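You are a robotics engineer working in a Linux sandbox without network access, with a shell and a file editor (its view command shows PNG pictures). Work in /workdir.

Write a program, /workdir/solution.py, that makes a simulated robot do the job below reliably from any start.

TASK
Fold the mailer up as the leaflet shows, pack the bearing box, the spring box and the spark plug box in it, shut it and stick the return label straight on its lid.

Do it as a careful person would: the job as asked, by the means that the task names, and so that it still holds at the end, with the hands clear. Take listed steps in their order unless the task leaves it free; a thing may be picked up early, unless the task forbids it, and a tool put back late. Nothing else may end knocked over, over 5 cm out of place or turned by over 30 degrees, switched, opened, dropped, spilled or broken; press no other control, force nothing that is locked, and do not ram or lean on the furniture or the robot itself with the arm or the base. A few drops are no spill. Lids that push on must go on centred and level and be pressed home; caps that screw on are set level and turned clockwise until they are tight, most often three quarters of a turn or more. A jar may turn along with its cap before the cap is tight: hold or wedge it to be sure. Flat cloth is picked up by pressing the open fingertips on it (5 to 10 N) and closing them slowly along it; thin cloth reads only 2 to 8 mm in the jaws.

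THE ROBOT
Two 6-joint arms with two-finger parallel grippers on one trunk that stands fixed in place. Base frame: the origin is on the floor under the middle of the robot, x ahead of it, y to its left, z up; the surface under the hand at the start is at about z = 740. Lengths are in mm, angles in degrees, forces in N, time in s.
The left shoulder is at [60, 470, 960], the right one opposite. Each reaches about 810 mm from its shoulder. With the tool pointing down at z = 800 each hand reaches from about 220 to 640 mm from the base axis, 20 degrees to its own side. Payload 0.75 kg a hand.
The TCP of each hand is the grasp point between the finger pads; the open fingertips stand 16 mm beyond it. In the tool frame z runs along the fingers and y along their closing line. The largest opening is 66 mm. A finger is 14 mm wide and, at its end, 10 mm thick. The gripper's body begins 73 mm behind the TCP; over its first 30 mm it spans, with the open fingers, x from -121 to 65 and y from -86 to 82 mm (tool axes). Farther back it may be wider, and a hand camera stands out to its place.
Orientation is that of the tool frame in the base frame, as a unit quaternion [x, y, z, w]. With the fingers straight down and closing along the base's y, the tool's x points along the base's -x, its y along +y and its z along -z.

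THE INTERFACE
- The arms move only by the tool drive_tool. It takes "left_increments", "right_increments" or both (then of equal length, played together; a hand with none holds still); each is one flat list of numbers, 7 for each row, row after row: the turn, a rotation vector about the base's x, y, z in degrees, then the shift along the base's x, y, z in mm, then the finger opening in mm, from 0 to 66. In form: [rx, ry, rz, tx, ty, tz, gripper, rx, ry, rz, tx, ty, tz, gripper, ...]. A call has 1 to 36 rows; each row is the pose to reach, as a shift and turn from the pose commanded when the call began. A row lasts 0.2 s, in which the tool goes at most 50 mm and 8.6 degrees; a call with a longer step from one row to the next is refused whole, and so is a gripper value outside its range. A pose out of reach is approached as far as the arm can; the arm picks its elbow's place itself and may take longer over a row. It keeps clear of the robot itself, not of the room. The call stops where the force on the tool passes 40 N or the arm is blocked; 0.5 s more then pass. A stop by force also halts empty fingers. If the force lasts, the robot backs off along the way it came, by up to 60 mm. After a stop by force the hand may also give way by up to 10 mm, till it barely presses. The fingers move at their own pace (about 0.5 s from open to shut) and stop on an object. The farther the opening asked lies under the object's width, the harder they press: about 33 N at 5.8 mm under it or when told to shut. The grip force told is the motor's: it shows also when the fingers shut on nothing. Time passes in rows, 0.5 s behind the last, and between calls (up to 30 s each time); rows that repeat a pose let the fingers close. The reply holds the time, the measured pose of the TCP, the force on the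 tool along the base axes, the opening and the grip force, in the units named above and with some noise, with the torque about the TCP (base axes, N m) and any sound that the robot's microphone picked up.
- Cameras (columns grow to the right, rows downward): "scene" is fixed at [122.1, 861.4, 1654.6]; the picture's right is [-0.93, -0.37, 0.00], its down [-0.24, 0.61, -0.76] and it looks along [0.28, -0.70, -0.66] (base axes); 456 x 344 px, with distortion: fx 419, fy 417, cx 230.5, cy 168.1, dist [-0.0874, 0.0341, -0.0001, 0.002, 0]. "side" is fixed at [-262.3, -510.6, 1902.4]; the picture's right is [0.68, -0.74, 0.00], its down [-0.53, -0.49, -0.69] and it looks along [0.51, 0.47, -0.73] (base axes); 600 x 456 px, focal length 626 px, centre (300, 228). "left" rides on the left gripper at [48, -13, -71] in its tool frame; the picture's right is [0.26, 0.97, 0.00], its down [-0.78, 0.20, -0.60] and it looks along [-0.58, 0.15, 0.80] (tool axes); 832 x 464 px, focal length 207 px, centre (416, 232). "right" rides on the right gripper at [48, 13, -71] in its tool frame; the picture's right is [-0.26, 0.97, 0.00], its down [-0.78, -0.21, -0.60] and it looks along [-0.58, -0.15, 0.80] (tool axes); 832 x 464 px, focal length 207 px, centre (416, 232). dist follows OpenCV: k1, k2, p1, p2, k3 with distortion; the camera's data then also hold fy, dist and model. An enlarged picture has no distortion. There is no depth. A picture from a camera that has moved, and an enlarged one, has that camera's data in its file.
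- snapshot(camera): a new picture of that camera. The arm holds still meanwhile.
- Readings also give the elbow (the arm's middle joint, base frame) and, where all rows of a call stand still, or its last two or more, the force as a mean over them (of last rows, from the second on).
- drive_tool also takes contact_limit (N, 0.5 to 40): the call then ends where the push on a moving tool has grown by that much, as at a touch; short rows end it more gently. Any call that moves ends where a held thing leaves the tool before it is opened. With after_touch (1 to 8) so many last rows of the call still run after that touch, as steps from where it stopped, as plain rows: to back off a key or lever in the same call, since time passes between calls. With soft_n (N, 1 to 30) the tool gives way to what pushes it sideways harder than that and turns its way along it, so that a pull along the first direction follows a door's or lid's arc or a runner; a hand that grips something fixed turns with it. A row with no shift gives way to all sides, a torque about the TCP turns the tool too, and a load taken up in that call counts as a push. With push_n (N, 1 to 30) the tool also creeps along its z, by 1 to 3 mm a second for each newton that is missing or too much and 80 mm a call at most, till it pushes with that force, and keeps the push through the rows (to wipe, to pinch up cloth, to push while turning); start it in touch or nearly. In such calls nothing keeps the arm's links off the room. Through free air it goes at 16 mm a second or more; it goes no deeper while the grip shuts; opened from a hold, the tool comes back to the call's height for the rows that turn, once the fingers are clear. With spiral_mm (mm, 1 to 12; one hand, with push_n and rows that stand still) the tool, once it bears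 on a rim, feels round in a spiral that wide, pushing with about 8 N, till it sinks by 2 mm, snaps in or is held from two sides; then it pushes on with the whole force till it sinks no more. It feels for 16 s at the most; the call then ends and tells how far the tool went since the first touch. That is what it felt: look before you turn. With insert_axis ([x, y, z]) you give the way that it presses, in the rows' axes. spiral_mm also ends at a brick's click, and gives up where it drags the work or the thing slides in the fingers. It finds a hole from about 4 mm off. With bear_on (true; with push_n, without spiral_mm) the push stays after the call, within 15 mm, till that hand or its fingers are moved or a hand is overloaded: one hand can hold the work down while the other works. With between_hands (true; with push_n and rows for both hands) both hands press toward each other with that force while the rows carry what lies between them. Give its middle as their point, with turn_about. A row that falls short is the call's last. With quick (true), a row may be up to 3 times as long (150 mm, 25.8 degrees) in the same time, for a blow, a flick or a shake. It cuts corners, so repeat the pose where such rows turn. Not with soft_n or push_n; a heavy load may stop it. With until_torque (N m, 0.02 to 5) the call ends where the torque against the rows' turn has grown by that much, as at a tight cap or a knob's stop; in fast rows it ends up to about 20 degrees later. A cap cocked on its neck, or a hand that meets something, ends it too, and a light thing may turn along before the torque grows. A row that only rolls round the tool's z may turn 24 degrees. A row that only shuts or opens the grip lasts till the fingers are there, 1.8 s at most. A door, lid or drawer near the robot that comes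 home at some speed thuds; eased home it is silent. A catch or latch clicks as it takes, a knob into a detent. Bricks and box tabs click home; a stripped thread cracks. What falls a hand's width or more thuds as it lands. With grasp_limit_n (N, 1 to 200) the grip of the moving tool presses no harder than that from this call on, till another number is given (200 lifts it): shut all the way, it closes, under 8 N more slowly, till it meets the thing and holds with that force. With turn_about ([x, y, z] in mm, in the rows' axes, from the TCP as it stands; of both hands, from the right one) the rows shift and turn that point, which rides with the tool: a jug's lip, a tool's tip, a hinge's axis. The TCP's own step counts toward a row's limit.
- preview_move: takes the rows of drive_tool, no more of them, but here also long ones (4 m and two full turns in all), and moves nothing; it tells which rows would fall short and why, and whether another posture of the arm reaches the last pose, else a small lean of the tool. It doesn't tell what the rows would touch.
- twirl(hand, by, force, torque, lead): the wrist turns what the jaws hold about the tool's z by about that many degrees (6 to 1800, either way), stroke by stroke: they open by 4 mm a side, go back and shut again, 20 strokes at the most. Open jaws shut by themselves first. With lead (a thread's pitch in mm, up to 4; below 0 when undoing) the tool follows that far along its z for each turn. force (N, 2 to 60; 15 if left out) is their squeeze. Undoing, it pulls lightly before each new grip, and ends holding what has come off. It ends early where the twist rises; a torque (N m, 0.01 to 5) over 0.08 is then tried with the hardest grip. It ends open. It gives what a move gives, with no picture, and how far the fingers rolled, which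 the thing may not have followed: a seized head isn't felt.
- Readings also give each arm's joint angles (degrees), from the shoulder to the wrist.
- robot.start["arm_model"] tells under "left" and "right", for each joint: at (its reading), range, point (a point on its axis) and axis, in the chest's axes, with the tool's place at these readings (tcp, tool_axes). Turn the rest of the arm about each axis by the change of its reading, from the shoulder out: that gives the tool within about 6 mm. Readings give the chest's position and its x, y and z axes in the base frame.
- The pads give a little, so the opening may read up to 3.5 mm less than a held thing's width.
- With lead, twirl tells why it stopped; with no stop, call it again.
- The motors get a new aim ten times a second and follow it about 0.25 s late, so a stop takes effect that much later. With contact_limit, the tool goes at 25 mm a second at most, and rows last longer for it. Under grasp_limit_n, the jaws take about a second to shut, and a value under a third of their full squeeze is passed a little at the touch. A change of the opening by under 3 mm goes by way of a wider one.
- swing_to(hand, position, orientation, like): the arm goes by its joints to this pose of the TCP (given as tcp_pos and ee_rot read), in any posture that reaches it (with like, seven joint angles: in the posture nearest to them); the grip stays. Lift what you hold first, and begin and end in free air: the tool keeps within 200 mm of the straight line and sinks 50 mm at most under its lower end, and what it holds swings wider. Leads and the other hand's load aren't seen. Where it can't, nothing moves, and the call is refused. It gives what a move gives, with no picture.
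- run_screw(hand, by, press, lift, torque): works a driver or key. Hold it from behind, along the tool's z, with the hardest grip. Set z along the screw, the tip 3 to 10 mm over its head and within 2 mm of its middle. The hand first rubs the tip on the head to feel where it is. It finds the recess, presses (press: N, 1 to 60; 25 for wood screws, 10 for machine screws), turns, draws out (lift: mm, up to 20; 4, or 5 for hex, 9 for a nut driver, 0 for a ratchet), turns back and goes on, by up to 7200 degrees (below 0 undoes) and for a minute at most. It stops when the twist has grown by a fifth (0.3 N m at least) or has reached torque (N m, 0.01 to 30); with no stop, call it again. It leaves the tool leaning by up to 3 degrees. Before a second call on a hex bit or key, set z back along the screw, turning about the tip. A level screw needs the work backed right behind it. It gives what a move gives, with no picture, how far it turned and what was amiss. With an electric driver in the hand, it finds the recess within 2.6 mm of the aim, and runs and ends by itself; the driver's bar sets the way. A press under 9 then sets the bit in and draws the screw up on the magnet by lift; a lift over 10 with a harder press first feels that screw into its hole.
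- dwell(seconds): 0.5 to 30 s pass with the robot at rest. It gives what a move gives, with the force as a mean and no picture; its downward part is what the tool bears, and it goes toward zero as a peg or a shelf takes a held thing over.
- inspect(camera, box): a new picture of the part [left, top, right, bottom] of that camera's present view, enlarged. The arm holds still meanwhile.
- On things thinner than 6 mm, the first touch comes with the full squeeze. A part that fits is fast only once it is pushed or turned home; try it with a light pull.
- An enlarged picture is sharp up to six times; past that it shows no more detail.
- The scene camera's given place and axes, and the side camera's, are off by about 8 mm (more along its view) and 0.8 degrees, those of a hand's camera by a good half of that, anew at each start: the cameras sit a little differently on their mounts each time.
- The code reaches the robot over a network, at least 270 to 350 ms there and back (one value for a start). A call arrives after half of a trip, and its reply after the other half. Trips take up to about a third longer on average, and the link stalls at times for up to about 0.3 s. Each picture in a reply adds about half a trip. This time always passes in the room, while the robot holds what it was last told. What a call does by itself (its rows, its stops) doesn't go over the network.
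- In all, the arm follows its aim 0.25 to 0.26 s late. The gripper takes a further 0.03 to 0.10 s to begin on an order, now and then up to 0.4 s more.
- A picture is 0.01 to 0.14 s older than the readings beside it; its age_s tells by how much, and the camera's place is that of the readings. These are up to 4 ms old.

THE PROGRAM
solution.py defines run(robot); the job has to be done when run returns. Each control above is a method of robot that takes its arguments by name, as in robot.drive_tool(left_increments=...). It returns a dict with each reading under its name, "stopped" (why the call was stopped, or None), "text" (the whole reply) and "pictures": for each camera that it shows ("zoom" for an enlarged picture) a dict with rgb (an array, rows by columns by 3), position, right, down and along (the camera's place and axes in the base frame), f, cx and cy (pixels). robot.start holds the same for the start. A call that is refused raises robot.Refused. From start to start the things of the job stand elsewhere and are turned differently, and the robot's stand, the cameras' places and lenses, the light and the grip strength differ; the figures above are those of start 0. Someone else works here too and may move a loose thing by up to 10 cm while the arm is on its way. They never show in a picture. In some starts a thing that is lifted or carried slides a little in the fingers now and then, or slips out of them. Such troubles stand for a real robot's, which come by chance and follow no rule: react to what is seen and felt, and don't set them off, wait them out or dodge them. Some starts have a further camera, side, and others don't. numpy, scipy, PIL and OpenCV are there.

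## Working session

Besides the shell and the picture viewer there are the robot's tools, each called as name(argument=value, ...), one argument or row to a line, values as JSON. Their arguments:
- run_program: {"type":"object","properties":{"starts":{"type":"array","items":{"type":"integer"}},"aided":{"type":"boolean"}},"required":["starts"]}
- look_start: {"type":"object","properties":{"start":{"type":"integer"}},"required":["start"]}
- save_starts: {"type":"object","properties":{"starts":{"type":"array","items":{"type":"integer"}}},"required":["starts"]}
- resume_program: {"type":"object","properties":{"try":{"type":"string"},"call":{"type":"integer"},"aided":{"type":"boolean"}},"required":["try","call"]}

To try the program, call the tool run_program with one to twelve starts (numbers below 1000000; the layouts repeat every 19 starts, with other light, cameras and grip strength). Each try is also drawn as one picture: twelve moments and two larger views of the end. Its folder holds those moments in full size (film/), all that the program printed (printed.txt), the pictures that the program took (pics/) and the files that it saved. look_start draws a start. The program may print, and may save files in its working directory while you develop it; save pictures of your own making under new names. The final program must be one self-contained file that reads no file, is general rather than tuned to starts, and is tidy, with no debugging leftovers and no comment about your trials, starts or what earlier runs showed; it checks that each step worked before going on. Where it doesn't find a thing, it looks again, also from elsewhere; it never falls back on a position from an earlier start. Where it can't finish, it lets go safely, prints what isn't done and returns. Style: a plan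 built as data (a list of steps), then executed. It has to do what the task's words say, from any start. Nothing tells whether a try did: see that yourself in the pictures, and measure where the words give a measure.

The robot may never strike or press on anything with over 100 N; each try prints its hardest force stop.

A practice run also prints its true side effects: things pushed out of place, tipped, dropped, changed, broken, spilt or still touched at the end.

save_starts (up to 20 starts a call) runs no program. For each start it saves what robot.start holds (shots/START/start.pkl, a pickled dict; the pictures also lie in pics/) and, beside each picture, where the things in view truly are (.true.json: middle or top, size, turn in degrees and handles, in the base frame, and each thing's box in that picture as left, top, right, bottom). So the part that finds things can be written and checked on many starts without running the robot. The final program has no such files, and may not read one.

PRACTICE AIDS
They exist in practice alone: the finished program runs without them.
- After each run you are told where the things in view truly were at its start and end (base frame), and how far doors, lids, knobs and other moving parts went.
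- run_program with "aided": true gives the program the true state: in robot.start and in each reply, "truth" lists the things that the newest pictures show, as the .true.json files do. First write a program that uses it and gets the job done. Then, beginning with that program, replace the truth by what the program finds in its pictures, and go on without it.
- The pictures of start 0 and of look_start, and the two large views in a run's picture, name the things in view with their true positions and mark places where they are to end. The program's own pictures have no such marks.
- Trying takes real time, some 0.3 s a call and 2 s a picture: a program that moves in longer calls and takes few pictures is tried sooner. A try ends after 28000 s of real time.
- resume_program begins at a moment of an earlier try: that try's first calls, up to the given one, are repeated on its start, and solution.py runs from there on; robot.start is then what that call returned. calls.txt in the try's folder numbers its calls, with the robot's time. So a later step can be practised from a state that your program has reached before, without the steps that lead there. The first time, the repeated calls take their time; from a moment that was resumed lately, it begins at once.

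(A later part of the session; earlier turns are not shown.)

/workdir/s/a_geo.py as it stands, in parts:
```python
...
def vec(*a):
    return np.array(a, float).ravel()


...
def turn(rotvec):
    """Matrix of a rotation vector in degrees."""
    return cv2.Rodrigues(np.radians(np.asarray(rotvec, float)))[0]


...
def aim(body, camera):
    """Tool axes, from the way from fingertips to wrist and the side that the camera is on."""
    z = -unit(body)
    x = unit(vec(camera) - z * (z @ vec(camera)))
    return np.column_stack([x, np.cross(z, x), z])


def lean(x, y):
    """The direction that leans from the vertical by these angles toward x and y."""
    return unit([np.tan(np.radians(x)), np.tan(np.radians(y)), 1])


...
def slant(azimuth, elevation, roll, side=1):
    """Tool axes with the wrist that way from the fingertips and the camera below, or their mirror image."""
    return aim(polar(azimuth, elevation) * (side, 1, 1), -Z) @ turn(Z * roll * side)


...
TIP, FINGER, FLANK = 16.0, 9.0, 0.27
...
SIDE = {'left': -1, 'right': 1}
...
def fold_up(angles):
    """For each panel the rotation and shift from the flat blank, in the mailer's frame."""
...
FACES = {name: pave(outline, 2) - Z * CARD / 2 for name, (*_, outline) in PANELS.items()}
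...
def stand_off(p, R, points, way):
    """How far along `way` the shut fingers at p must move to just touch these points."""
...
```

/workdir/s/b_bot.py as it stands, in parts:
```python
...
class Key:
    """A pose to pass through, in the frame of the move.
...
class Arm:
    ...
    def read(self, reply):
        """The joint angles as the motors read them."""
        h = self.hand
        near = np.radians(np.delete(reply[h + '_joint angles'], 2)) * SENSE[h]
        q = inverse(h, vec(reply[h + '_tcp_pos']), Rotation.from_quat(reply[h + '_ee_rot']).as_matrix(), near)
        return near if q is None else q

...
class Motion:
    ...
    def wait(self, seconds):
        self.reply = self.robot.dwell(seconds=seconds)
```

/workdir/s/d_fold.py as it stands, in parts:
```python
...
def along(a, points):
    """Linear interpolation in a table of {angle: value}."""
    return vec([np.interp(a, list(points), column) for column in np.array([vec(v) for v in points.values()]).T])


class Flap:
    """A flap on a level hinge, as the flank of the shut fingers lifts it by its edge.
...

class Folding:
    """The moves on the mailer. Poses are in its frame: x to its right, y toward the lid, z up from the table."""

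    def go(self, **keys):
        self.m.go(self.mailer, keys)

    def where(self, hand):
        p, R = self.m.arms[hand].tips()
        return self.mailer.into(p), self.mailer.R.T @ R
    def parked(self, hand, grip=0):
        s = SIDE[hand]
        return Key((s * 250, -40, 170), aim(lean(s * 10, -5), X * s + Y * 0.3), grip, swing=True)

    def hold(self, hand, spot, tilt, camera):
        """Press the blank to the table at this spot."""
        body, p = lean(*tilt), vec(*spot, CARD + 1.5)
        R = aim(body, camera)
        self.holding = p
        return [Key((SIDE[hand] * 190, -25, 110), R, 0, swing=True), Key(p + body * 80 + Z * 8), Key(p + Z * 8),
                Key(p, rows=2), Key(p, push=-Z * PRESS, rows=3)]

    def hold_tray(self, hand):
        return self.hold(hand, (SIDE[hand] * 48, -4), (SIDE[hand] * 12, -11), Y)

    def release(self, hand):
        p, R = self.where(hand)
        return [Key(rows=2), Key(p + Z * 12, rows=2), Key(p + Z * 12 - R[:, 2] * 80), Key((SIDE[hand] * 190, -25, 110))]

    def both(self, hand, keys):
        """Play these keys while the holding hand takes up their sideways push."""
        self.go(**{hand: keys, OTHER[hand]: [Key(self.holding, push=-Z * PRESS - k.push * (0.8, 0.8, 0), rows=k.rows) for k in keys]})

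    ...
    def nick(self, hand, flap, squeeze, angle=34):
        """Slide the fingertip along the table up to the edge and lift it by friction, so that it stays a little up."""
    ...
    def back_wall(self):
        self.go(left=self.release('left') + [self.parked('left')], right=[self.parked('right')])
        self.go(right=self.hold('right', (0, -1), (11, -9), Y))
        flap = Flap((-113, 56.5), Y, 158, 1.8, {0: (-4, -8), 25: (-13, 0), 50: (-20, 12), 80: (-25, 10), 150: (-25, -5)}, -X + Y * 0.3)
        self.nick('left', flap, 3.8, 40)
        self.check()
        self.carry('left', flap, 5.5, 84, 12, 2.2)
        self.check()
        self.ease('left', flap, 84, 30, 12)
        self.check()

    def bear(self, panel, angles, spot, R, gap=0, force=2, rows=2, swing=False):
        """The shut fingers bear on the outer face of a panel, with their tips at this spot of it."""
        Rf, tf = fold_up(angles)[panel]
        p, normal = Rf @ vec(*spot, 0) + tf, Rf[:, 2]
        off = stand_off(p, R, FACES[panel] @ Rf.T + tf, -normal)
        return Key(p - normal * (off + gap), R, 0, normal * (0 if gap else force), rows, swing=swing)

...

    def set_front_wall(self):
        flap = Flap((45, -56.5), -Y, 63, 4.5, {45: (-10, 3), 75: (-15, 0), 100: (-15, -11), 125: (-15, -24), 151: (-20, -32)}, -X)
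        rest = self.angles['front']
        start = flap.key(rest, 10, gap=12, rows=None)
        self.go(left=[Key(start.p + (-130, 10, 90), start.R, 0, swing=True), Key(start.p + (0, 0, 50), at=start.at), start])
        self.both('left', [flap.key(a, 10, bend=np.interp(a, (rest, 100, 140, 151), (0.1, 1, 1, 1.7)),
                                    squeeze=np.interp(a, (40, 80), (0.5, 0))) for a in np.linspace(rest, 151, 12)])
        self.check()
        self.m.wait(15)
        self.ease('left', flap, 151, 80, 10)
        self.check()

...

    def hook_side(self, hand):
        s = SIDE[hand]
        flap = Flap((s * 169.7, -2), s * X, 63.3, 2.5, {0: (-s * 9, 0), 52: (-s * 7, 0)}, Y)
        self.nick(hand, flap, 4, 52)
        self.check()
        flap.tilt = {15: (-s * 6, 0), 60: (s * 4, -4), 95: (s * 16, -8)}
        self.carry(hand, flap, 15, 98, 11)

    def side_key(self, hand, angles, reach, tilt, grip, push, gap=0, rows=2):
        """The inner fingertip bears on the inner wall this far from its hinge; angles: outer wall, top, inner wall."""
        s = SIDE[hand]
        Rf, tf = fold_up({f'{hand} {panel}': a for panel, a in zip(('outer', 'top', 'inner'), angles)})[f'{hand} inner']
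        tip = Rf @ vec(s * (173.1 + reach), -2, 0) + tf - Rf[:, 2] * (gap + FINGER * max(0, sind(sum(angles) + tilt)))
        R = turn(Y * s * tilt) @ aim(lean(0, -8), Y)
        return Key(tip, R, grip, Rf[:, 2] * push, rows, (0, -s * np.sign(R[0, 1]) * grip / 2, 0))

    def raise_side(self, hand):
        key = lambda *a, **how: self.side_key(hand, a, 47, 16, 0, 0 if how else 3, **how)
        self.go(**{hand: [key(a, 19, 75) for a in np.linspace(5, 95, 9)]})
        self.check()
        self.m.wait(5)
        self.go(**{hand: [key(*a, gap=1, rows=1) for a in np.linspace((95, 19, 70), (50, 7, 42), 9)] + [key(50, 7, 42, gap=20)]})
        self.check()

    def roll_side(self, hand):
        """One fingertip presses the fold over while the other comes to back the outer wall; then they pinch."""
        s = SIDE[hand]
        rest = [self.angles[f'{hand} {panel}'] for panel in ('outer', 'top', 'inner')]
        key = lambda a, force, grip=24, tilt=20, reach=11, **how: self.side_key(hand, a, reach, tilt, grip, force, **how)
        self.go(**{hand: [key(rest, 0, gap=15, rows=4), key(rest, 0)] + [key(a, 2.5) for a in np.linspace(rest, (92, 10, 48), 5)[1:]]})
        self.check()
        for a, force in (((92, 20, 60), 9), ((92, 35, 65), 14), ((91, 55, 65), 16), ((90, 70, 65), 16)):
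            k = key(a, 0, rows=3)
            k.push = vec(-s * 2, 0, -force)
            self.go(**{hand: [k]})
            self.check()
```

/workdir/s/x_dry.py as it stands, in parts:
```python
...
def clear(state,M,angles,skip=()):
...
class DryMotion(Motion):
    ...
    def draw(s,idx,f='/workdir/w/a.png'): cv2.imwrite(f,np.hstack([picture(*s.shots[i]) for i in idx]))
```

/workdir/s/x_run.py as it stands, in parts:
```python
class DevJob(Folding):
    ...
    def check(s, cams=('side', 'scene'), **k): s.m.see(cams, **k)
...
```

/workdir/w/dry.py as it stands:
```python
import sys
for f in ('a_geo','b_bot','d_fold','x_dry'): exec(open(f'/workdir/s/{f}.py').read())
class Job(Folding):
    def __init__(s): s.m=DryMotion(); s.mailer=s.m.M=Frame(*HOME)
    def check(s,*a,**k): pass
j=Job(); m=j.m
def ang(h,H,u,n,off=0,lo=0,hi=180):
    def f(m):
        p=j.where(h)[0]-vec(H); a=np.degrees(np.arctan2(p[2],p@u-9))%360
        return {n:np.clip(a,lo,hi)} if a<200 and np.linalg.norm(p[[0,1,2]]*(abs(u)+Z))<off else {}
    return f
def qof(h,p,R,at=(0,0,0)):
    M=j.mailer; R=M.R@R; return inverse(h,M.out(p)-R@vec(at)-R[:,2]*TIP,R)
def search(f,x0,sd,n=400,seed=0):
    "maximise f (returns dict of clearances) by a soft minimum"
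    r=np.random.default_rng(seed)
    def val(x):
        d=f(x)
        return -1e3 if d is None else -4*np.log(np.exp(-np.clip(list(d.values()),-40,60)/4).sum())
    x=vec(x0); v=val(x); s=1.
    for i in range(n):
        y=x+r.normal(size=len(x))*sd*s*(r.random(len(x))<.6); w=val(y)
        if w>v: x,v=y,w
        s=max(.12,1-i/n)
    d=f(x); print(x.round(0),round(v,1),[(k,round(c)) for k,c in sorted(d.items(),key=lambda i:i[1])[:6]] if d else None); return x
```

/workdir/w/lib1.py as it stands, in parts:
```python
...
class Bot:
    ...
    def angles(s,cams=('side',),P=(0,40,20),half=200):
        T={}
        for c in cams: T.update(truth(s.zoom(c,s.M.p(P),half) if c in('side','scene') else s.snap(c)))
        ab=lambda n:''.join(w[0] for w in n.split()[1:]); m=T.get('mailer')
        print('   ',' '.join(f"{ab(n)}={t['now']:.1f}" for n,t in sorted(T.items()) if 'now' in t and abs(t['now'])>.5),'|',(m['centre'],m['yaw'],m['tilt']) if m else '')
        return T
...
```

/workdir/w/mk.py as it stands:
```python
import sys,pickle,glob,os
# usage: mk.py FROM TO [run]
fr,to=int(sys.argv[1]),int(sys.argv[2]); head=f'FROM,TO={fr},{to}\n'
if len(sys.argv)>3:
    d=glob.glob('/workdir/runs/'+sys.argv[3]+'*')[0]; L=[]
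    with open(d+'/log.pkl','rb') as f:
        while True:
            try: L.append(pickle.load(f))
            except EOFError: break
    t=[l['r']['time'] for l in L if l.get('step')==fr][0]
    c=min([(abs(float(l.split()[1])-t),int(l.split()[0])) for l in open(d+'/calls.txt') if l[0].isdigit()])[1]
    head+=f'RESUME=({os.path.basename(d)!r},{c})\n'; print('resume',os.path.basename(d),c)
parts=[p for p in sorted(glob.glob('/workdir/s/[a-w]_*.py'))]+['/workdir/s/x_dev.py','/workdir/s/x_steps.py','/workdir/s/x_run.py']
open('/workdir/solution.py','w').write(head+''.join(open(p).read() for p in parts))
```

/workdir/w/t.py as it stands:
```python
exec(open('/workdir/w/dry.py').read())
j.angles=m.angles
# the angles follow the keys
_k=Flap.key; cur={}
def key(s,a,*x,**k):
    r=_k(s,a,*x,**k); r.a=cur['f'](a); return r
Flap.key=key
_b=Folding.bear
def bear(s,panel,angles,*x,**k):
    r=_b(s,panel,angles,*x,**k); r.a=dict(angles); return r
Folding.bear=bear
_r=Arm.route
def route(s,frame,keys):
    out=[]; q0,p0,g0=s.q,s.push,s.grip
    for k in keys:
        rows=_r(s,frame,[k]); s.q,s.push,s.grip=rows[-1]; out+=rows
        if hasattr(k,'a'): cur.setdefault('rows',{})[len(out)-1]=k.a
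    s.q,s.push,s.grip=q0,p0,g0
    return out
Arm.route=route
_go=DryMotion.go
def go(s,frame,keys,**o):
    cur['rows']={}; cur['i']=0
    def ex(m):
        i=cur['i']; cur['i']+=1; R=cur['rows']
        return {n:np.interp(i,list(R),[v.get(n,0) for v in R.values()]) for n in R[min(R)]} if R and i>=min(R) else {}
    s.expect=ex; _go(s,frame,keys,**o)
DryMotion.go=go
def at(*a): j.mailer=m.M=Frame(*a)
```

```bash
cd /workdir && python3 - <<'E'
s=open('s/d_fold.py').read()
a=s.index("    def bear(self"); b=s.index("    def set_front_wall(self")
s=s[:a]+'''    def bear(self, panel, angles, spot, R, gap=0, force=2, rows=2, beside=()):
        """The shut fingers bear on the outer face of a panel, or of those beside it, with their tips at this spot."""
        placed = fold_up(angles)
        Rf, tf = placed[panel]
        p, normal = Rf @ vec(*spot, 0) + tf, Rf[:, 2]
        off = stand_off(p, R, np.vstack([FACES[name] @ placed[name][0].T + placed[name][1] for name in (panel, *beside)]), -normal)
        return Key(p - normal * (off + gap), R, 0, normal * (0 if gap else force), rows)

    def set_back_wall(self):
        self.go(right=self.release('right')[:3] + self.hold('right', (205, 0), (14, 0), -X))

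        def key(a, bent=7, **how):
            x, y, force, *pose = along(a, {30: (-120, 180, 1, 155, 26, 10), 60: (-118, 178, 2, 165, 18, 0),
                                           90: (-112, 172, 2.5, 162, 18, 0), 120: (-88, 156, 3, 155, 36, 10),
                                           138: (-76, 146, 3.5, 152, 50, 10), 148: (-74, 144, 10, 150, 58, 10)})
            return self.bear('lid', {'back': a, 'lid': bent, 'left wing': bent}, (x, y), slant(*pose),
                             force=force, beside=['left wing'], **how)
        rest = self.angles['back']
        start, end = key(rest, 0, gap=12), key(80, 2, gap=12)
        self.go(left=[Key(start.p + (-110, 20, 50), start.R, 0, swing=True), Key(start.p + (-50, 10, 10)), start])
        self.both('left', [key(rest, 0)] + [key(a) for a in (*np.linspace(rest + 5, 138, 11), 143, 148)])
        self.check()
        self.m.wait(15)
        self.go(left=[key(a, 3, gap=1, rows=1) for a in np.linspace(145, 85, 9)]
                + [end, Key(end.p + (-100, 0, 30)), self.parked('left')])
        self.check()

    def nudge_walls(self, hand='right'):
        """Folding the ears has pushed both walls back: stand them up again."""
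        s, bent = SIDE[hand], self.angles['lid']
        flap = Flap((s * 66, -56.5), -Y, 63, 4.5, {0: (s * 18, 0)}, X)
        start = flap.key(70, 11, gap=10, rows=None)
        self.go(**{hand: [Key(start.p + (s * 110, -10, 70), start.R, 0, swing=True), Key(start.p + (0, 0, 40), at=start.at), start]
                   + [flap.key(a, 11, bend=0.4) for a in (75, 85, 94, 94)]})
        self.check()
        self.go(**{hand: [flap.key(80, 11, gap=8, rows=3), flap.key(80, 11, gap=10, rise=40), self.parked(hand)]})

        def key(a, **how):
            return self.bear(f'{hand} wing', {'back': a, 'lid': bent}, (s * 122, 178), slant(9, 20, 5, s), force=1, **how)
        start = key(64, gap=8)
        self.go(**{hand: [Key(start.p + (s * 90, 0, 30), start.R, 0, swing=True), start] + [key(a) for a in (70, 80, 88, 95, 95)]})
        self.check()
        self.go(**{hand: [key(80, gap=8, rows=4), Key(key(80, gap=8).p + (s * 90, 0, 30)), self.parked(hand)]})
        self.check()

'''+s[b:]
open('s/d_fold.py','w').write(s)
E
cat > w/t2.py <<'E'
exec(open('/workdir/w/t.py').read())
at(360,40,-72)
m.angles.update(front=50,back=31,lid=2)
m.limit=-99; j.go(left=[j.parked('left')],right=j.hold('right', (0, -1), (11, -9), Y)); m.limit=16
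m.wait=lambda t:None
j.set_back_wall()
at(372,22,-88)
m.angles.update({'front':80,'back':72,'lid':12,'right front ear':92,'right back ear':92,'left wing':0})
m.limit=-99; j.go(right=[j.parked('right')],left=j.hold_tray('left')); m.limit=16
cur['f']=lambda a:{'front':a}
j.nudge_walls()
E
python3 w/t2.py
```

```text
#1 n61 
#2 n26 l.cube/table=4@25 l.fing/lwing=10@25
#3 n28 l.fing/lwing=-1@5 l.fing/lid=-0@21 l.cube/table=9@0 r.cube/rwing=10@20 l.fing/back=11@27
#4 n36 l.fing/lid=1@3 l.fing/lwing=1@7 r.cube/rwing=10@2 l.fing/back=13@0
#6 n20 r.fing/front=-1@14 l.fing/front=5@17 l.rail/lfront ear=9@17 l.fing/lfront ear=9@17 l.rail/front=10@17 r.fing/rfront ear=15@13
#7 n14 l.fing/front=5@0 r.fing/front=6@0 l.rail/lfront ear=9@0 l.fing/lfront ear=9@0 l.rail/front=10@0
#8 n27 l.cube/lid=-10@24 l.cube/lwing=-9@24 r.fing/rwing=-0@23 l.wrist/tuck=10@24 l.wrist/lid=15@24
#9 n22 l.cube/lid=-10@0 l.cube/lwing=-9@0 r.fing/rwing=8@3 l.wrist/tuck=10@0 l.wrist/lid=15@0
```

```bash
cd /workdir && cat > w/t2.py <<'E'
exec(open('/workdir/w/t.py').read())
at(372,22,-88)
m.angles.update(front=50,back=31,lid=2)
m.limit=-99; j.go(left=[j.parked('left')],right=j.hold('right', (205, 0), (20, 0), -X)); qr=m.arms['right'].q
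for a,spot,gap,x0 in ((30,(-124,184),10,(155,26,30)),(60,(-118,178),0,(165,18,0)),(90,(-112,172),0,(162,18,0)),(120,(-88,156),0,(155,36,10)),(138,(-76,146),0,(152,50,10)),(148,(-74,144),0,(150,58,10))):
  A={'back':a,'lid':7*(a>30),'front':50,'left wing':7*(a>30)}
  def f(x):
    k=j.bear('lid',A,spot,slant(*x),gap=gap,beside=['left wing']); q=qof('left',k.p,k.R)
    if q is None: return None
    d={f'{b}/{c}':v for (h,b,c),v in clear({'left':(q,0),'right':(qr,0)},j.mailer,A).items() if h=='left' and (b,c) not in(('fing','left wing'),('fing','lid'))}
    Rf,tf=fold_up(A)['lid']; d['off']=40+gap-abs((k.p-(Rf@vec(*spot,0)+tf))@Rf[:,2]); d['stay']=40-np.linalg.norm(x-x0)
    return d
  print(spot,a,end=' '); search(f,x0,(10,8,15),150)
E
python3 w/t2.py
```

```text
(-124, 184) 30 [179.  32.  20.] 4.3 [('cube/table', 9), ('off', 9), ('rail/leaflet', 11), ('stay', 14), ('joint/limit', 14), ('rail/table', 30)]
(-118, 178) 60 [170.  20.  -7.] 20.7 [('joint/limit', 23), ('off', 25), ('stay', 31), ('fing/back', 42), ('fing/left back ear', 44), ('cube/left wing', 47)]
(-112, 172) 90 [165.  22.   0.] 28.7 [('joint/limit', 32), ('off', 34), ('stay', 35), ('fing/back', 44), ('cube/left wing', 44), ('fing/left back ear', 46)]
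(-88, 156) 120 [154.  35.  13.] 24.4 [('fing/back', 27), ('fing/left back ear', 33), ('off', 33), ('joint/limit', 33), ('stay', 36), ('cube/left wing', 38)]
(-76, 146) 138 [153.  40.  18.] 16.2 [('fing/back', 17), ('fing/left back ear', 25), ('stay', 27), ('joint/limit', 30), ('off', 33), ('cube/left inner', 39)]
(-74, 144) 148 [142.  49.  26.] 13.4 [('fing/back', 15), ('stay', 20), ('fing/left back ear', 21), ('joint/limit', 28), ('off', 35), ('cube/left top', 39)]
```

```bash
cd /workdir && python3 - <<'E'
s=open('s/d_fold.py').read()
a=s.index("    def set_back_wall(self"); b=s.index("    def nudge_walls(self")
s=s[:a]+'''    def set_back_wall(self):
        self.go(right=self.release('right')[:3] + self.hold('right', (205, 0), (20, 0), -X))
        rest = self.angles['back']
        start = LID_FLAP.key(rest, 13, gap=12, rows=None)

        def key(a, bent=7, **how):
            x, y, force, *tilt = along(a, {90: (-114, 198, 2, -32, 22), 105: (-106, 180, 2.5, -40, 22), 120: (-92, 160, 3, -44, 22),
                                           138: (-76, 146, 3.5, -40, 20), 148: (-74, 144, 10, -36, 16)})
            return self.bear('lid', {'back': a, 'lid': bent, 'left wing': bent / 2}, (x, y), aim(lean(*tilt), LID_FLAP.camera),
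                             force=force, beside=['left wing'], **how)
        self.go(left=[Key(start.p + (-30, 10, 40), start.R, 0, swing=True), start])
        self.both('left', [LID_FLAP.key(a, 13, squeeze=np.interp(a, (35, 75), (1, 0)), bend=(a - rest) / (85 - rest))
                           for a in np.linspace(rest, 85, 7)] + [key(a) for a in (92, 100, 108, 116, 124, 131, 138, 143, 148)])
        self.check()
        self.m.wait(15)
        end = key(85, 2, gap=12)
        self.go(left=[key(a, 3, gap=1, rows=1) for a in np.linspace(145, 90, 9)] + [end, Key(end.p + (-90, 0, 30)), self.parked('left')])
        self.check()

'''+s[b:]
s=s.replace("""        flap = Flap((-113, 56.5), Y, 158, 1.8, {0: (-4, -8), 25: (-13, 0), 50: (-20, 12), 80: (-25, 10), 150: (-25, -5)}, -X + Y * 0.3)
        self.nick('left', flap, 3.8, 40)""","""        flap = LID_FLAP
        self.nick('left', flap, 3.8, 40)""")
s=s.replace("class Folding:","""LID_FLAP = Flap((-113, 56.5), Y, 158, 1.8, {0: (-4, -8), 25: (-13, 0), 50: (-20, 12), 80: (-26, 14)}, -X + Y * 0.3)


class Folding:""")
open('s/d_fold.py','w').write(s)
E
cat > w/t2.py <<'E'
exec(open('/workdir/w/t.py').read())
at(360,40,-72)
m.angles.update(front=50,back=31,lid=2)
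m.limit=-99; j.go(left=[j.parked('left')],right=j.hold('right', (0, -1), (11, -9), Y)); m.limit=16
m.wait=lambda t:None
cur['f']=lambda a:{'back':a-3,'lid':5,'left wing':0}
j.set_back_wall()
at(372,22,-88)
m.angles.update({'front':80,'back':72,'lid':4,'right front ear':92,'right back ear':92,'left wing':0,'left front ear':92,'left back ear':92})
m.limit=-99; j.go(right=[j.parked('right')],left=j.hold('left',(-205,0),(-20,0),X)); m.limit=16
cur['f']=lambda a:{'front':a}
j.nudge_walls()
E
python3 w/t2.py
```

```text
#1 n61 
#2 n20 l.fing/tuck=3@19 l.fing/lwing=4@19 l.fing/lid=8@19
#3 n32 l.fing/lwing=-5@2 l.fing/lid=0@24 l.fing/tuck=4@0 l.fing/back=10@31
#4 n28 l.fing/lid=0@2 l.fing/lwing=1@2 l.fing/back=12@0
#6 n20 r.fing/front=-1@14 r.fing/rfront ear=15@13
#7 n14 r.fing/front=6@0
#8 n28 r.fing/rwing=-0@21
#9 n22 r.fing/rwing=8@3
```

```bash
cd /workdir && python3 - <<'E'
s=open('s/d_fold.py').read()
a=s.index("    def hook_side(self")
s=s[:a]+'''    def hook_side(self, hand):
        s = SIDE[hand]
        self.nick(hand, Flap((s * 169.7, -2), s * X, 63.3, 2.5, {0: (-s * 9, 0), 52: (-s * 7, 0)}, Y), 4, 52)
        self.check()

    def side_key(self, hand, outer, top, inner, reach, tilt, grip=0, force=0, squeeze=0, gap=0, rows=2):
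        """The inner finger bears on the inner wall, its tip `reach` from that wall's hinge."""
        s, total = SIDE[hand], outer + top + inner
        Rf, tf = fold_up({f'{hand} outer': outer, f'{hand} top': top, f'{hand} inner': inner})[f'{hand} inner']
        R = turn(Y * s * tilt) @ aim(lean(0, -8), Y)
        depth = 60 - reach if total + tilt < 105 else 0
        flank = (FINGER + FLANK * depth) * np.interp(total + tilt, (170, 190), (1, 0))
        p = Rf @ vec(s * (173.1 + reach + depth), -2, 0) + tf + X * s * gap
        return Key(p, R, grip, Rf[:, 2] * force - Rf[:, 0] * s * squeeze, rows,
                   (0, -s * np.sign(R[0, 1]) * (grip / 2 + flank), -depth))

    def side_path(self, hand, table, rows=2):
        return [self.side_key(hand, *row, rows=rows) for (a, _), (b, n) in zip(table, table[1:])
                for row in np.linspace(a, b, n + 1)[1:]]

    def raise_side(self, hand):
        start = self.side_key(hand, 0, 5, 11, 49, -6, gap=12, rows=None)
        self.go(**{hand: [start] + self.side_path(hand, [((0, 5, 11, 49, -6, 0, 0, 0), 0), ((0, 5, 11, 49, -6, 0, 0, 1), 1),
                                                       ((3, 10, 35, 49, -2, 0, 2, 2), 4), ((45, 10, 33, 49, 10, 0, 2, 1), 5)])})
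        self.check()
        self.go(**{hand: self.side_path(hand, [((45, 10, 33, 49, 10, 0, 2, 1), 0), ((88, 10, 26, 24, 18, 0, 2, 0), 6)])})
        self.check()

    def roll_side(self, hand):
        path = [((88, 10, 26, 24, 18, 0, 2), 0), ((92, 30, 33, 26, 18, 0, 5), 3), ((92, 55, 35, 34, 18, 0, 4.5), 3),
                ((91, 72, 38, 42, 16, 54, 3.5), 4), ((90, 88, 50, 45, 10, 44, 3.5), 3), ((90, 90, 70, 45, 4, 27, 4), 3),
                ((90, 90, 90, 45, 0, 8, 4), 3)]
        for part in zip(path, path[1:]):
            self.go(**{hand: self.side_path(hand, part, 1 if part[1][0][5] else 2)})
            self.check()
'''
open('s/d_fold.py','w').write(s)
E
cat > w/t2.py <<'E'
exec(open('/workdir/w/t.py').read())
_s=Folding.side_key
def sk(s,h,o,t,i,*x,**k):
    r=_s(s,h,o,t,i,*x,**k); r.a={h+' outer':o,h+' top':t,h+' inner':i}; return r
Folding.side_key=sk
m.wait=lambda t:None
at(372,22,-88)
m.angles.update({'front':86,'back':85,'lid':4,'right front ear':92,'right back ear':92,'left wing':0,'left front ear':92,'left back ear':92})
m.limit=-99; j.go(right=[j.parked('right')],left=j.hold('left',(-62,-4),(-12,-11),Y)); m.limit=14
cur['f']=lambda a:{'right top':a}
j.hook_side('right'); j.raise_side('right'); j.roll_side('right')
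m.draw([4,6,8,10])
E
python3 w/t2.py
```

```text
#1 n19 l.fing/lfront ear=-5@0 l.fing/lback ear=1@0 l.cube/lwing=11@0 l.cube/lid=11@0 l.fing/front=14@0
#2 n25 l.fing/lfront ear=-5@0 r.fing/rinner=-2@9 l.fing/lback ear=1@3 l.cube/lwing=11@18 l.cube/lid=11@18 l.fing/front=14@0
#3 n22 l.fing/lfront ear=-5@0 r.fing/rinner=-2@4 l.fing/lback ear=1@0 l.cube/lwing=11@0 l.cube/lid=11@0 l.fing/front=14@0
#4 n12 r.fing/rinner=-7@0 l.fing/lfront ear=-5@0 l.fing/lback ear=1@0 l.cube/lwing=11@0 r.cube/tuck=11@11 l.cube/lid=11@0 r.cube/lid=12@11
#5 n6 l.fing/lfront ear=-5@0 r.fing/rinner=-1@0 l.fing/lback ear=1@0 r.fing/rtop=6@3 r.cube/rwing=7@5 r.cube/lid=7@3 r.cube/tuck=7@2
#6 n6 l.fing/lfront ear=-5@0 r.fing/rinner=-3@0 l.fing/lback ear=1@0 r.cube/rwing=7@5 r.cube/lid=7@5 r.cube/tuck=8@0 r.fing/rtop=11@0
#7 n4 r.fing/rinner=-8@1 r.fing/rtop=-8@1 r.fing/router=-7@2 l.fing/lfront ear=-5@0 r.fing/rfront ear=-3@2 l.fing/lback ear=1@0 r.fing/rback ear=2@2
#8 n3 l.fing/lfront ear=-5@0 r.fing/rinner=-0@0 l.fing/lback ear=1@0 r.fing/router=2@0 r.fing/rback ear=6@0 r.fing/rfront ear=6@0 r.cube/rwing=6@2
#9 n3 l.fing/lfront ear=-5@0 r.fing/rinner=1@1 l.fing/lback ear=1@0 r.fing/router=2@1 r.fing/rtop=6@2 r.fing/rfront ear=6@1 r.fing/rback ear=6@1
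#10 n3 l.fing/lfront ear=-5@0 r.fing/router=-2@2 r.fing/rtop=-1@2 r.fing/rinner=-0@2 l.fing/lback ear=1@0 r.fing/rback ear=2@2 r.fing/rfront ear=2@2
```

```bash
cd /workdir && python3 - <<'E'
s=open('s/d_fold.py').read()
s=s.replace("R = turn(Y * s * tilt) @ aim(lean(0, -8), Y)\n        depth","R = turn(Y * s * tilt) @ aim(lean(0, -12), Y)\n        depth")
s=s.replace("((88, 10, 26, 24, 18, 0, 2, 0), 6)])})","((88, 10, 26, 24, 18, 56, 2, 0), 6)])})")
s=s.replace("""[((88, 10, 26, 24, 18, 0, 2), 0), ((92, 30, 33, 26, 18, 0, 5), 3), ((92, 55, 35, 34, 18, 0, 4.5), 3),
                ((91, 72, 38, 42, 16, 54, 3.5), 4), ((90, 88, 50, 45, 10, 44, 3.5), 3), ((90, 90, 70, 45, 4, 27, 4), 3),
                ((90, 90, 90, 45, 0, 8, 4), 3)]""","""[((88, 10, 26, 24, 18, 56, 2), 0), ((92, 30, 33, 26, 18, 56, 5), 3), ((92, 55, 35, 34, 18, 56, 4.5), 3),
                ((91, 72, 38, 42, 15, 56, 3.5), 3), ((90, 88, 50, 45, 10, 44, 3.5), 3), ((90, 90, 70, 45, 5, 28, 4), 3),
                ((90, 90, 90, 45, 2, 6, 4), 3)]""").replace("1 if part[1][0][5] else 2","2")
s=s.replace("return self.hold(hand, (SIDE[hand] * 48, -4), (SIDE[hand] * 12, -11), Y)","return self.hold(hand, (SIDE[hand] * 40, -2), (SIDE[hand] * 19, -14), Y)")
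open('s/d_fold.py','w').write(s)
E
sed -i "s/left=j.hold('left',(-62,-4),(-12,-11),Y)/left=j.hold_tray('left')/" w/t2.py; python3 w/t2.py
cat > s/x_steps.py <<'E'
START = 0
STEPS = [('stage', 'spring box', 400, 440), ('stage', 'spark plug box', 500, 470), ('move', 355, 50, -69), ('park', 'left', 'right'), ('locate',),
         ('front_wall',), ('back_wall',), ('set_back_wall',), ('set_front_wall',), ('leave', 'right'), ('park', 'left', 'right'), ('locate',),
         ('move', 370, 20, -92), ('park', 'left', 'right'), ('locate',),
         ('hold_at', 'left', (-205, 0), (-20, 0), X), ('fold_ear', 'right', 'front'), ('fold_ear', 'right', 'back'), ('nudge_walls',), ('leave', 'left'), ('locate',),
         ('take', 'left'), ('hook_side', 'right'), ('raise_side', 'right'), ('roll_side', 'right'), ('leave', 'left'), ('park', 'left', 'right'), ('locate',),
]
E
python3 w/mk.py 7 25 046
```

```text
#1 n19 l.rail/lfront ear=5@0 l.fing/lfront ear=8@0 l.fing/lback ear=10@0 l.fing/front=10@0 l.cube/lwing=13@0 l.d405/front=13@0 l.cube/lid=13@0
#2 n25 r.fing/rinner=-2@9 l.rail/lfront ear=5@0 l.fing/lfront ear=8@3 l.fing/lback ear=10@0 l.fing/front=10@0 l.cube/lwing=13@5 l.d405/front=13@0
#3 n23 r.fing/rinner=-2@5 l.rail/lfront ear=5@0 l.fing/lfront ear=8@0 l.fing/lback ear=10@0 l.fing/front=10@0 l.cube/lwing=13@0 l.d405/front=13@0
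#4 n12 r.fing/rinner=-6@0 l.rail/lfront ear=5@0 l.fing/lfront ear=8@0 l.fing/lback ear=10@0 l.fing/front=10@0 r.fing/rtop=12@11 l.cube/lwing=13@0
#5 n6 r.fing/rinner=-1@0 l.rail/lfront ear=5@0 l.fing/lfront ear=8@0 l.fing/lback ear=10@0 l.fing/front=10@0 r.fing/rtop=10@0 r.cube/rwing=12@5
#6 n6 r.fing/rinner=-3@0 l.rail/lfront ear=5@0 l.fing/lfront ear=8@0 r.fing/router=8@5 l.fing/lback ear=10@0 l.fing/front=10@0 r.fing/rfront ear=11@5
#7 n6 r.fing/rinner=-1@0 l.rail/lfront ear=5@0 r.fing/router=5@4 l.fing/lfront ear=8@0 r.fing/rfront ear=8@5 r.fing/rback ear=9@4 l.fing/lback ear=10@0
#8 n6 r.fing/rinner=-2@0 r.fing/router=3@4 l.rail/lfront ear=5@0 l.rail/Rrail=5@5 r.fing/rfront ear=7@2 r.fing/rback ear=7@3 l.fing/lfront ear=8@0
#9 n6 r.fing/rinner=-1@0 l.rail/Rrail=1@5 r.fing/router=2@5 l.rail/lfront ear=5@0 r.fing/rfront ear=7@1 r.fing/rback ear=7@4 r.fing/rtop=7@5
#10 n6 r.fing/router=-4@5 r.fing/rinner=-2@0 r.fing/rtop=-1@5 l.rail/Rrail=0@0 r.fing/rfront ear=1@5 r.fing/rback ear=1@5 l.rail/lfront ear=5@0
resume 046_start0 41
```

```bash
cd /workdir && sed -i "s/('take', 'left'), ('hook_side'/('hold_at', 'left', (-72, -4), (-18, -12), Y), ('hook_side'/" s/x_steps.py && python3 w/mk.py 7 25 046
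```

```text
resume 046_start0 41
```

resume_program(
  try="046_start0",
  call=41,
  aided=true,
)

```text
start 0: the program ran to its end; ended at 406 s after 90 calls; force stops 0; side effects: return box is still touched; picture: runs/047_start0/film.png
truly, at the start (base frame, mm): mailer middle [374.0, -22.0, 741.0], turned -84.0 degrees; bearing box middle [595.0, 392.0, 749.0], turned -48.0 degrees; mailer inside top [378.0, -21.0, 743.0], turned -84.0 degrees; spring box middle [424.0, 280.0, 749.0], turned 48.0 degrees; spark plug box middle [605.0, 232.0, 751.0], turned 101.0 degrees; return label middle [554.0, -312.0, 815.0], turned -120.0 degrees; mailer front wall middle [287.0, -30.0, 741.0], turned to 0.0 degrees (shut 90.0, open 0.0); mailer right outer wall middle [388.0, -156.0, 741.0], turned to -0.0 degrees (shut 90.0, open 0.0); mailer right front ear middle [300.0, -155.0, 741.0], turned to -0.0 degrees (shut 90.0, open 0.0); mailer right wall top middle [391.0, -191.0, 741.0], turned to 0.0 degrees (shut 90.0, open 0.0); mailer back wall middle [462.0, -13.0, 741.0], turned to -0.0 degrees (shut 90.0, open 0.0); mailer right back ear middle [473.0, -138.0, 741.0], turned to 0.0 degrees (shut 90.0, open 0.0); mailer right inner wall middle [394.0, -225.0, 741.0], turned to 0.0 degrees (shut 90.0, open 0.0); mailer left front ear middle [276.0, 94.0, 741.0], turned to -0.0 degrees (shut 90.0, open 0.0); mailer left outer wall middle [361.0, 113.0, 741.0], turned to -0.0 degrees (shut 90.0, open 0.0); mailer left back ear middle [448.0, 111.0, 741.0], turned to 0.0 degrees (shut 90.0, open 0.0)
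truly, at the end (base frame, mm): mailer middle [378.0, 22.0, 741.0], turned -85.0 degrees; bearing box middle [595.0, 392.0, 749.0], turned -48.0 degrees; mailer inside top [382.0, 23.0, 743.0], turned -85.0 degrees; spring box middle [408.0, 439.0, 749.0], turned 47.0 degrees; spark plug box middle [505.0, 467.0, 751.0], turned 100.0 degrees; return label middle [554.0, -312.0, 815.0], turned -120.0 degrees; mailer right front ear middle [354.0, -82.0, 772.0], turned to 85.2 degrees (shut 90.0, open 0.0); mailer right back ear middle [419.0, -74.0, 772.0], turned to 91.5 degrees (shut 90.0, open 0.0); mailer right outer wall middle [389.0, -112.0, 742.0], turned to 0.1 degrees (shut 90.0, open 0.0); mailer left outer wall middle [367.0, 157.0, 742.0], turned to 0.1 degrees (shut 90.0, open 0.0); mailer left front ear middle [305.0, 141.0, 771.0], turned to -12.8 degrees (shut 90.0, open 0.0); mailer right wall top middle [392.0, -147.0, 742.0], turned to 2.9 degrees (shut 90.0, open 0.0); mailer left back ear middle [429.0, 152.0, 771.0], turned to -10.4 degrees (shut 90.0, open 0.0); mailer front wall middle [321.0, 18.0, 773.0], turned to 88.4 degrees (shut 90.0, open 0.0); mailer left wall top middle [364.0, 192.0, 742.0], turned to -0.4 degrees (shut 90.0, open 0.0); mailer right lid wing middle [434.0, -88.0, 859.0], turned to 1.3 degrees (shut 90.0, open 0.0)
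truly, parts that move: mailer front wall turns from 90 (shut) to 0 (open) degrees: 0 at the start, 0 to 148.3 on the way, 88.4 at the end; mailer right outer wall turns from 90 (shut) to 0 (open) degrees: -0 at the start, -0 to 0.2 on the way, 0.1 at the end; mailer right front ear turns from 90 (shut) to 0 (open) degrees: -0 at the start, -27.8 to 154.7 on the way, 85.2 at the end; mailer right wall top turns from 90 (shut) to 0 (open) degrees: 0 at the start, -0.4 to 4.8 on the way, 2.9 at the end; mailer back wall turns from 90 (shut) to 0 (open) degrees: -0 at the start, -0 to 88.7 on the way, 88.3 at the end; mailer right back ear turns from 90 (shut) to 0 (open) degrees: 0 at the start, -24 to 152.9 on the way, 91.5 at the end; mailer right inner wall turns from 90 (shut) to 0 (open) degrees: 0 at the start, 0 to 11.1 on the way, 10.1 at the end; mailer left front ear turns from 90 (shut) to 0 (open) degrees: -0 at the start, -27.8 to -0 on the way, -12.8 at the end
,826] e[1,-1,0]
== 13 park left right
t239 l[-250,-40,170] e[0,0,0] r[251,-40,170] e[1,0,0]
== 14 locate
    rfe=-13 lfe=-13 lbe=-10 | ([377.0, 23.0, 741.0], -86.0, 0) [373.3  23.3 -85.6]
== 15 hold_at left (-205, 0) (-20, 0) [1. 0. 0.]
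t251 l[-205,0,4] e[0,0,-1] r[249,-39,171] e[-1,1,1]
== 16 fold_ear right front
t262 r[66,-31,19] e[0,-1,-1]
    rfe=154 front=85 rbe=-10 lbe=-10 lfe=-13 | ([377.0, 23.0, 742.0], -86.0, 0) 
t282 r[185,-20,51] e[-1,0,-1]
    rfe=93 lbe=-10 lfe=-13 rbe=-10 | ([377.0, 23.0, 742.0], -86.0, 0) 
== 17 fold_ear right back
t298 r[77,36,20] e[3,2,0]
    rbe=153 rfe=93 back=80 lbe=-10 | ([377.0, 23.0, 744.0], -86.0, 1) 
t319 r[185,31,56] e[-3,0,2]
    rbe=92 lbe=-10 lfe=-13 | ([377.0, 23.0, 742.0], -86.0, 0) 
== 18 nudge_walls
t328 r[64,-65,55] e[1,1,1]
    rfe=93 front=92 lfe=-13 lbe=-10 rbe=92 | ([377.0, 23.0, 741.0], -86.0, 0) 
t332 r[250,-39,169] e[0,1,-1]
t339 r[121,46,124] e[-1,1,0]
    rw=2 lbe=-10 lfe=-13 rbe=92 rfe=93 lid=14 | ([377.0, 23.0, 742.0], -86.0, 0) 
t345 r[249,-38,170] e[-1,2,0]
    lbe=-10 lfe=-13 rfe=92 | ([377.0, 23.0, 742.0], -86.0, 0) 
== 19 leave left
t349 l[-191,-24,110] e[-1,1,0]
== 20 locate
    lfe=-13 lbe=-10 lid=14 | ([377.0, 22.0, 741.0], -86.0, 0) [370.6  23.  -85.8]
== 21 hold_at left (-72, -4) (-18, -12) [0. 1. 0.]
t363 l[-71,-4,4] e[1,0,-1] r[250,-39,170] e[0,1,0]
== 22 hook_side right
t368 r[247,-2,0] e[0,0,-1]
t374 r[249,-1,28] e[-1,1,1] l[-71,-4,4] e[1,0,-1]
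    ri=11 lfe=-13 lbe=-10 rt=5 front=89 back=88 | ([378.0, 22.0, 741.0], -85.0, 0) 
== 23 raise_side right
t380 r[163,-1,99] e[-2,-1,0]
    lfe=-13 lbe=-10 front=89 back=88 rfe=92 ri=10 rt=3 | ([378.0, 22.0, 741.0], -85.0, 0) 
t384 r[125,-3,80] e[-2,-1,0] g56
    lfe=-13 rfe=92 rbe=92 lbe=-10 front=89 rt=3 | ([378.0, 22.0, 741.0], -85.0, 0) 
== 24 roll_side right
t388 r[108,-4,68] e[0,-2,-4] g56
    rfe=92 rbe=92 lfe=-13 lbe=-10 front=89 rt=3 | ([378.0, 22.0, 741.0], -85.0, 0) 
t391 r[91,-3,55] e[3,-1,-5] g56
    rfe=92 rbe=92 lfe=-13 lbe=-10 front=88 rt=3 | ([378.0, 22.0, 741.0], -85.0, 0) 
t394 r[86,-2,41] e[3,0,-4] g56
    rfe=92 rbe=92 lfe=-13 lbe=-10 front=88 rt=3 | ([378.0, 22.0, 741.0], -85.0, 0) 
t397 r[90,-1,24] e[4,1,-4] g44
    rfe=92 rbe=92 lfe=-13 rt=3 lbe=-10 front=88 | ([378.0, 22.0, 741.0], -85.0, 0) 
t401 r[98,0,18] e[5,2,-3] g28
    rfe=92 rbe=92 lfe=-13 rt=3 lbe=-10 front=88 | ([378.0, 22.0, 741.0], -85.0, 0) 
t405 r[103,1,17] e[5,3,-2] g6
    rfe=85 rbe=92 lfe=-13 rt=3 lbe=-10 front=88 | ([378.0, 22.0, 741.0], -85.0, 0)
```

```bash
cd /workdir && python3 - <<'E'
s=open('s/d_fold.py').read()
a=s.index("    def raise_side(self"); b=s.index("    def roll_side(self")
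s=s[:a]+'''    def raise_side(self, hand):
        start = self.side_key(hand, 0, 5, 11, 50, 4, gap=12, rows=None)
        self.go(**{hand: [start] + self.side_path(hand, [((0, 5, 11, 50, 4, 0, 0, 0), 0), ((0, 5, 11, 50, 4, 0, 0, 6), 2),
                                                       ((0, 10, 36, 50, 6, 0, 2, 5), 4)])})
        self.check()
        self.go(**{hand: self.side_path(hand, [((0, 10, 36, 50, 6, 0, 2, 5), 0), ((12, 10, 38, 50, 10, 0, 2, 3), 3),
                                               ((45, 10, 36, 49, 16, 0, 2, 1), 4)])})
        self.check()
        self.go(**{hand: self.side_path(hand, [((45, 10, 36, 49, 16, 0, 2, 1), 0), ((88, 10, 26, 24, 18, 56, 2, 0), 6)])})
        self.check()

'''+s[b:]
open('s/d_fold.py','w').write(s)
E
python3 w/mk.py 21 25 047; head -40 runs/047_start0/printed.txt
```

```text
resume 047_start0 99
    front=48 back=30 | ([368.0, 30.0, 741.0], -72.0, 0) [364.5  30.8 -72. ]
== 7 set_back_wall
t143 r[204,-1,4] e[-1,-1,-1]
t145 l[-105,217,68] e[1,0,0]
t153 l[-77,-17,48] e[-3,-1,-3] r[204,-1,4] e[-1,-1,-1]
    lw=2 lbe=-13 rbe=-13 lid=31 | ([368.0, 31.0, 741.0], -72.0, 0) 
t176 l[-249,-39,170] e[1,1,0]
    rbe=-10 lw=2 | ([369.0, 30.0, 741.0], -72.0, 0) 
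== 8 set_front_wall
t182 l[48,-126,37] e[1,-2,-1]
t188 l[47,-24,31] e[2,-5,8] r[205,1,3] e[0,1,-1]
    front=144 rfe=-13 back=88 rbe=-10 lid=14 lfe=-13 | ([370.0, 30.0, 741.0], -72.0, 0) 
t208 l[49,-94,89] e[1,1,1] r[205,0,4] e[0,0,-1]
    front=88 rfe=-13 rbe=-10 lid=14 back=88 | ([370.0, 30.0, 741.0], -72.0, 0) 
== 9 leave right
t212 r[190,-24,110] e[0,1,0]
== 10 park left right
t220 l[-251,-39,169] e[-1,1,-1] r[250,-40,170] e[0,0,0]
== 11 locate
    lfe=-13 rfe=-13 | ([370.0, 30.0, 741.0], -72.0, 0) [366.2  31.1 -72.3]
== 12 move 370 20 -92
t227 l[306,225,836] e[2,0,0] r[429,-161,836] e[1,1,0]
t235 l[378,224,826] e[1,1,0] r[364,-184,826] e[1,-1,0]
== 13 park left right
t239 l[-250,-40,170] e[0,0,0] r[251,-40,170] e[1,0,0]
== 14 locate
    rfe=-13 lfe=-13 lbe=-10 | ([377.0, 23.0, 741.0], -86.0, 0) [373.3  23.3 -85.6]
== 15 hold_at left (-205, 0) (-20, 0) [1. 0. 0.]
t251 l[-205,0,4] e[0,0,-1] r[249,-39,171] e[-1,1,1]
== 16 fold_ear right front
t262 r[66,-31,19] e[0,-1,-1]
    rfe=154 front=85 rbe=-10 lbe=-10 lfe=-13 | ([377.0, 23.0, 742.0], -86.0, 0) 
t282 r[185,-20,51] e[-1,0,-1]
    rfe=93 lbe=-10 lfe=-13 rbe=-10 | ([377.0, 23.0, 742.0], -86.0, 0) 
== 17 fold_ear right back
t298 r[77,36,20] e[3,2,0]
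    rbe=153 rfe=93 back=80 lbe=-10 | ([377.0, 23.0, 744.0], -86.0, 1) 
t319 r[185,31,56] e[-3,0,2]
    rbe=92 lbe=-10 lfe=-13 | ([377.0, 23.0, 742.0], -86.0, 0) 
== 18 nudge_walls
```

resume_program(
  try="047_start0",
  call=99,
  aided=true,
)

```text
start 0: the program ran to its end; ended at 406 s after 35 calls; force stops 0; side effects: return box is still touched; return box right side is still touched; return box right inner is still touched; picture: runs/048_start0/film.png
truly, at the start (base frame, mm): mailer middle [374.0, -22.0, 741.0], turned -84.0 degrees; bearing box middle [595.0, 392.0, 749.0], turned -48.0 degrees; mailer inside top [378.0, -21.0, 743.0], turned -84.0 degrees; spring box middle [424.0, 280.0, 749.0], turned 48.0 degrees; spark plug box middle [605.0, 232.0, 751.0], turned 101.0 degrees; return label middle [554.0, -312.0, 815.0], turned -120.0 degrees; mailer front wall middle [287.0, -30.0, 741.0], turned to 0.0 degrees (shut 90.0, open 0.0); mailer right outer wall middle [388.0, -156.0, 741.0], turned to -0.0 degrees (shut 90.0, open 0.0); mailer right front ear middle [300.0, -155.0, 741.0], turned to -0.0 degrees (shut 90.0, open 0.0); mailer right wall top middle [391.0, -191.0, 741.0], turned to 0.0 degrees (shut 90.0, open 0.0); mailer back wall middle [462.0, -13.0, 741.0], turned to -0.0 degrees (shut 90.0, open 0.0); mailer right back ear middle [473.0, -138.0, 741.0], turned to 0.0 degrees (shut 90.0, open 0.0); mailer right inner wall middle [394.0, -225.0, 741.0], turned to 0.0 degrees (shut 90.0, open 0.0); mailer left front ear middle [276.0, 94.0, 741.0], turned to -0.0 degrees (shut 90.0, open 0.0); mailer left outer wall middle [361.0, 113.0, 741.0], turned to -0.0 degrees (shut 90.0, open 0.0); mailer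 left back ear middle [448.0, 111.0, 741.0], turned to 0.0 degrees (shut 90.0, open 0.0)
truly, at the end (base frame, mm): mailer middle [382.0, 25.0, 741.0], turned -85.0 degrees; bearing box middle [595.0, 392.0, 749.0], turned -48.0 degrees; mailer inside top [386.0, 26.0, 743.0], turned -85.0 degrees; spring box middle [408.0, 439.0, 749.0], turned 47.0 degrees; spark plug box middle [505.0, 467.0, 751.0], turned 100.0 degrees; return label middle [554.0, -312.0, 815.0], turned -120.0 degrees; mailer right wall top middle [391.0, -72.0, 808.0], turned to 22.3 degrees (shut 90.0, open 0.0); mailer right inner wall middle [388.0, -41.0, 800.0], turned to 83.7 degrees (shut 90.0, open 0.0); mailer right outer wall middle [391.0, -75.0, 773.0], turned to 94.1 degrees (shut 90.0, open 0.0); mailer right front ear middle [340.0, -56.0, 772.0], turned to 155.3 degrees (shut 90.0, open 0.0); mailer left outer wall middle [370.0, 160.0, 742.0], turned to 0.4 degrees (shut 90.0, open 0.0); mailer right back ear middle [437.0, -56.0, 777.0], turned to 124.2 degrees (shut 90.0, open 0.0); mailer left front ear middle [307.0, 143.0, 771.0], turned to -11.8 degrees (shut 90.0, open 0.0); mailer front wall middle [323.0, 20.0, 773.0], turned to 84.7 degrees (shut 90.0, open 0.0); mailer left back ear middle [442.0, 156.0, 768.0], turned to -10.0 degrees (shut 90.0, open 0.0); mailer left wall top middle [367.0, 194.0, 742.0], turned to -0.4 degrees (shut 90.0, open 0.0)
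truly, parts that move: mailer front wall turns from 90 (shut) to 0 (open) degrees: 0 at the start, 0 to 147.5 on the way, 84.7 at the end; mailer right outer wall turns from 90 (shut) to 0 (open) degrees: -0 at the start, -0 to 94.1 on the way, 94.1 at the end; mailer right front ear turns from 90 (shut) to 0 (open) degrees: -0 at the start, -26.5 to 157 on the way, 155.3 at the end; mailer right wall top turns from 90 (shut) to 0 (open) degrees: 0 at the start, -0.1 to 70.6 on the way, 22.3 at the end; mailer back wall turns from 90 (shut) to 0 (open) degrees: -0 at the start, -0 to 146.1 on the way, 88.6 at the end; mailer right back ear turns from 90 (shut) to 0 (open) degrees: 0 at the start, -23.5 to 150.8 on the way, 124.2 at the end; mailer right inner wall turns from 90 (shut) to 0 (open) degrees: 0 at the start, 0 to 83.7 on the way, 83.7 at the end; mailer left front ear turns from 90 (shut) to 0 (open) degrees: -0 at the start, -26.5 to -0 on the way, -11.8 at the end
    lfe=-12 lbe=-10 lid=13 | ([380.0, 23.0, 741.0], -86.0, 0) [373.1  23.9 -86.3]
== 21 hold_at left (-72, -4) (-18, -12) [0. 1. 0.]
t361 l[-72,-5,4] e[0,-1,-1] r[249,-39,171] e[-1,1,1]
== 22 hook_side right
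t366 r[247,-2,1] e[0,0,-1]
t372 r[249,0,27] e[-1,2,1] l[-72,-5,3] e[0,-1,-1]
    ri=9 lfe=-12 lbe=-10 rt=6 front=88 back=89 | ([380.0, 24.0, 741.0], -86.0, 0) 
== 23 raise_side right
t377 r[226,-2,32] e[0,-2,-2]
    ri=22 lfe=-12 rt=18 lbe=-10 front=88 back=89 | ([380.0, 24.0, 741.0], -86.0, 0) 
t382 r[162,-2,99] e[1,0,0]
    lfe=-12 lbe=-10 front=88 ro=44 back=89 rfe=93 rbe=90 ri=23 rt=22 | ([380.0, 24.0, 741.0], -86.0, 0) 
t386 r[126,-1,82] e[-2,1,2] g56
    ri=25 ro=62 lfe=-12 rfe=93 rbe=90 front=88 lbe=-10 rw=22 | ([382.0, 25.0, 741.0], -85.0, 0) 
== 24 roll_side right
t389 r[109,-1,69] e[1,1,-3] g56
    rt=70 ri=25 ro=69 rfe=93 lfe=-12 rbe=90 front=88 lbe=-10 rw=22 | ([382.0, 25.0, 741.0], -85.0, 0) 
t392 r[86,-2,59] e[-1,0,0] g56
    rt=71 ri=24 ro=87 rfe=93 rbe=118 lfe=-12 front=88 lbe=-10 | ([382.0, 25.0, 741.0], -85.0, 0) 
t395 r[80,0,54] e[-3,2,9] g56
    rt=55 ri=45 ro=92 rfe=133 rbe=127 lfe=-12 front=87 lbe=-10 | ([382.0, 25.0, 741.0], -85.0, 0) 
t399 r[75,0,53] e[-12,2,24] g48
    rt=38 ri=67 ro=94 rfe=157 rbe=129 lfe=-12 lbe=-10 front=85 rw=22 | ([382.0, 25.0, 741.0], -85.0, 0) 
t402 r[75,1,53] e[-18,3,32] g46
    rt=30 ri=76 ro=94 rfe=156 rbe=126 lfe=-12 front=85 lbe=-10 rw=22 | ([382.0, 25.0, 741.0], -85.0, 0) 
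t405 r[76,1,54] e[-22,3,35] g44
    rt=23 ri=83 ro=94 rfe=155 rbe=124 lfe=-12 front=85 lbe=-10 rw=22 | ([382.0, 25.0, 741.0], -85.0, 0)
```

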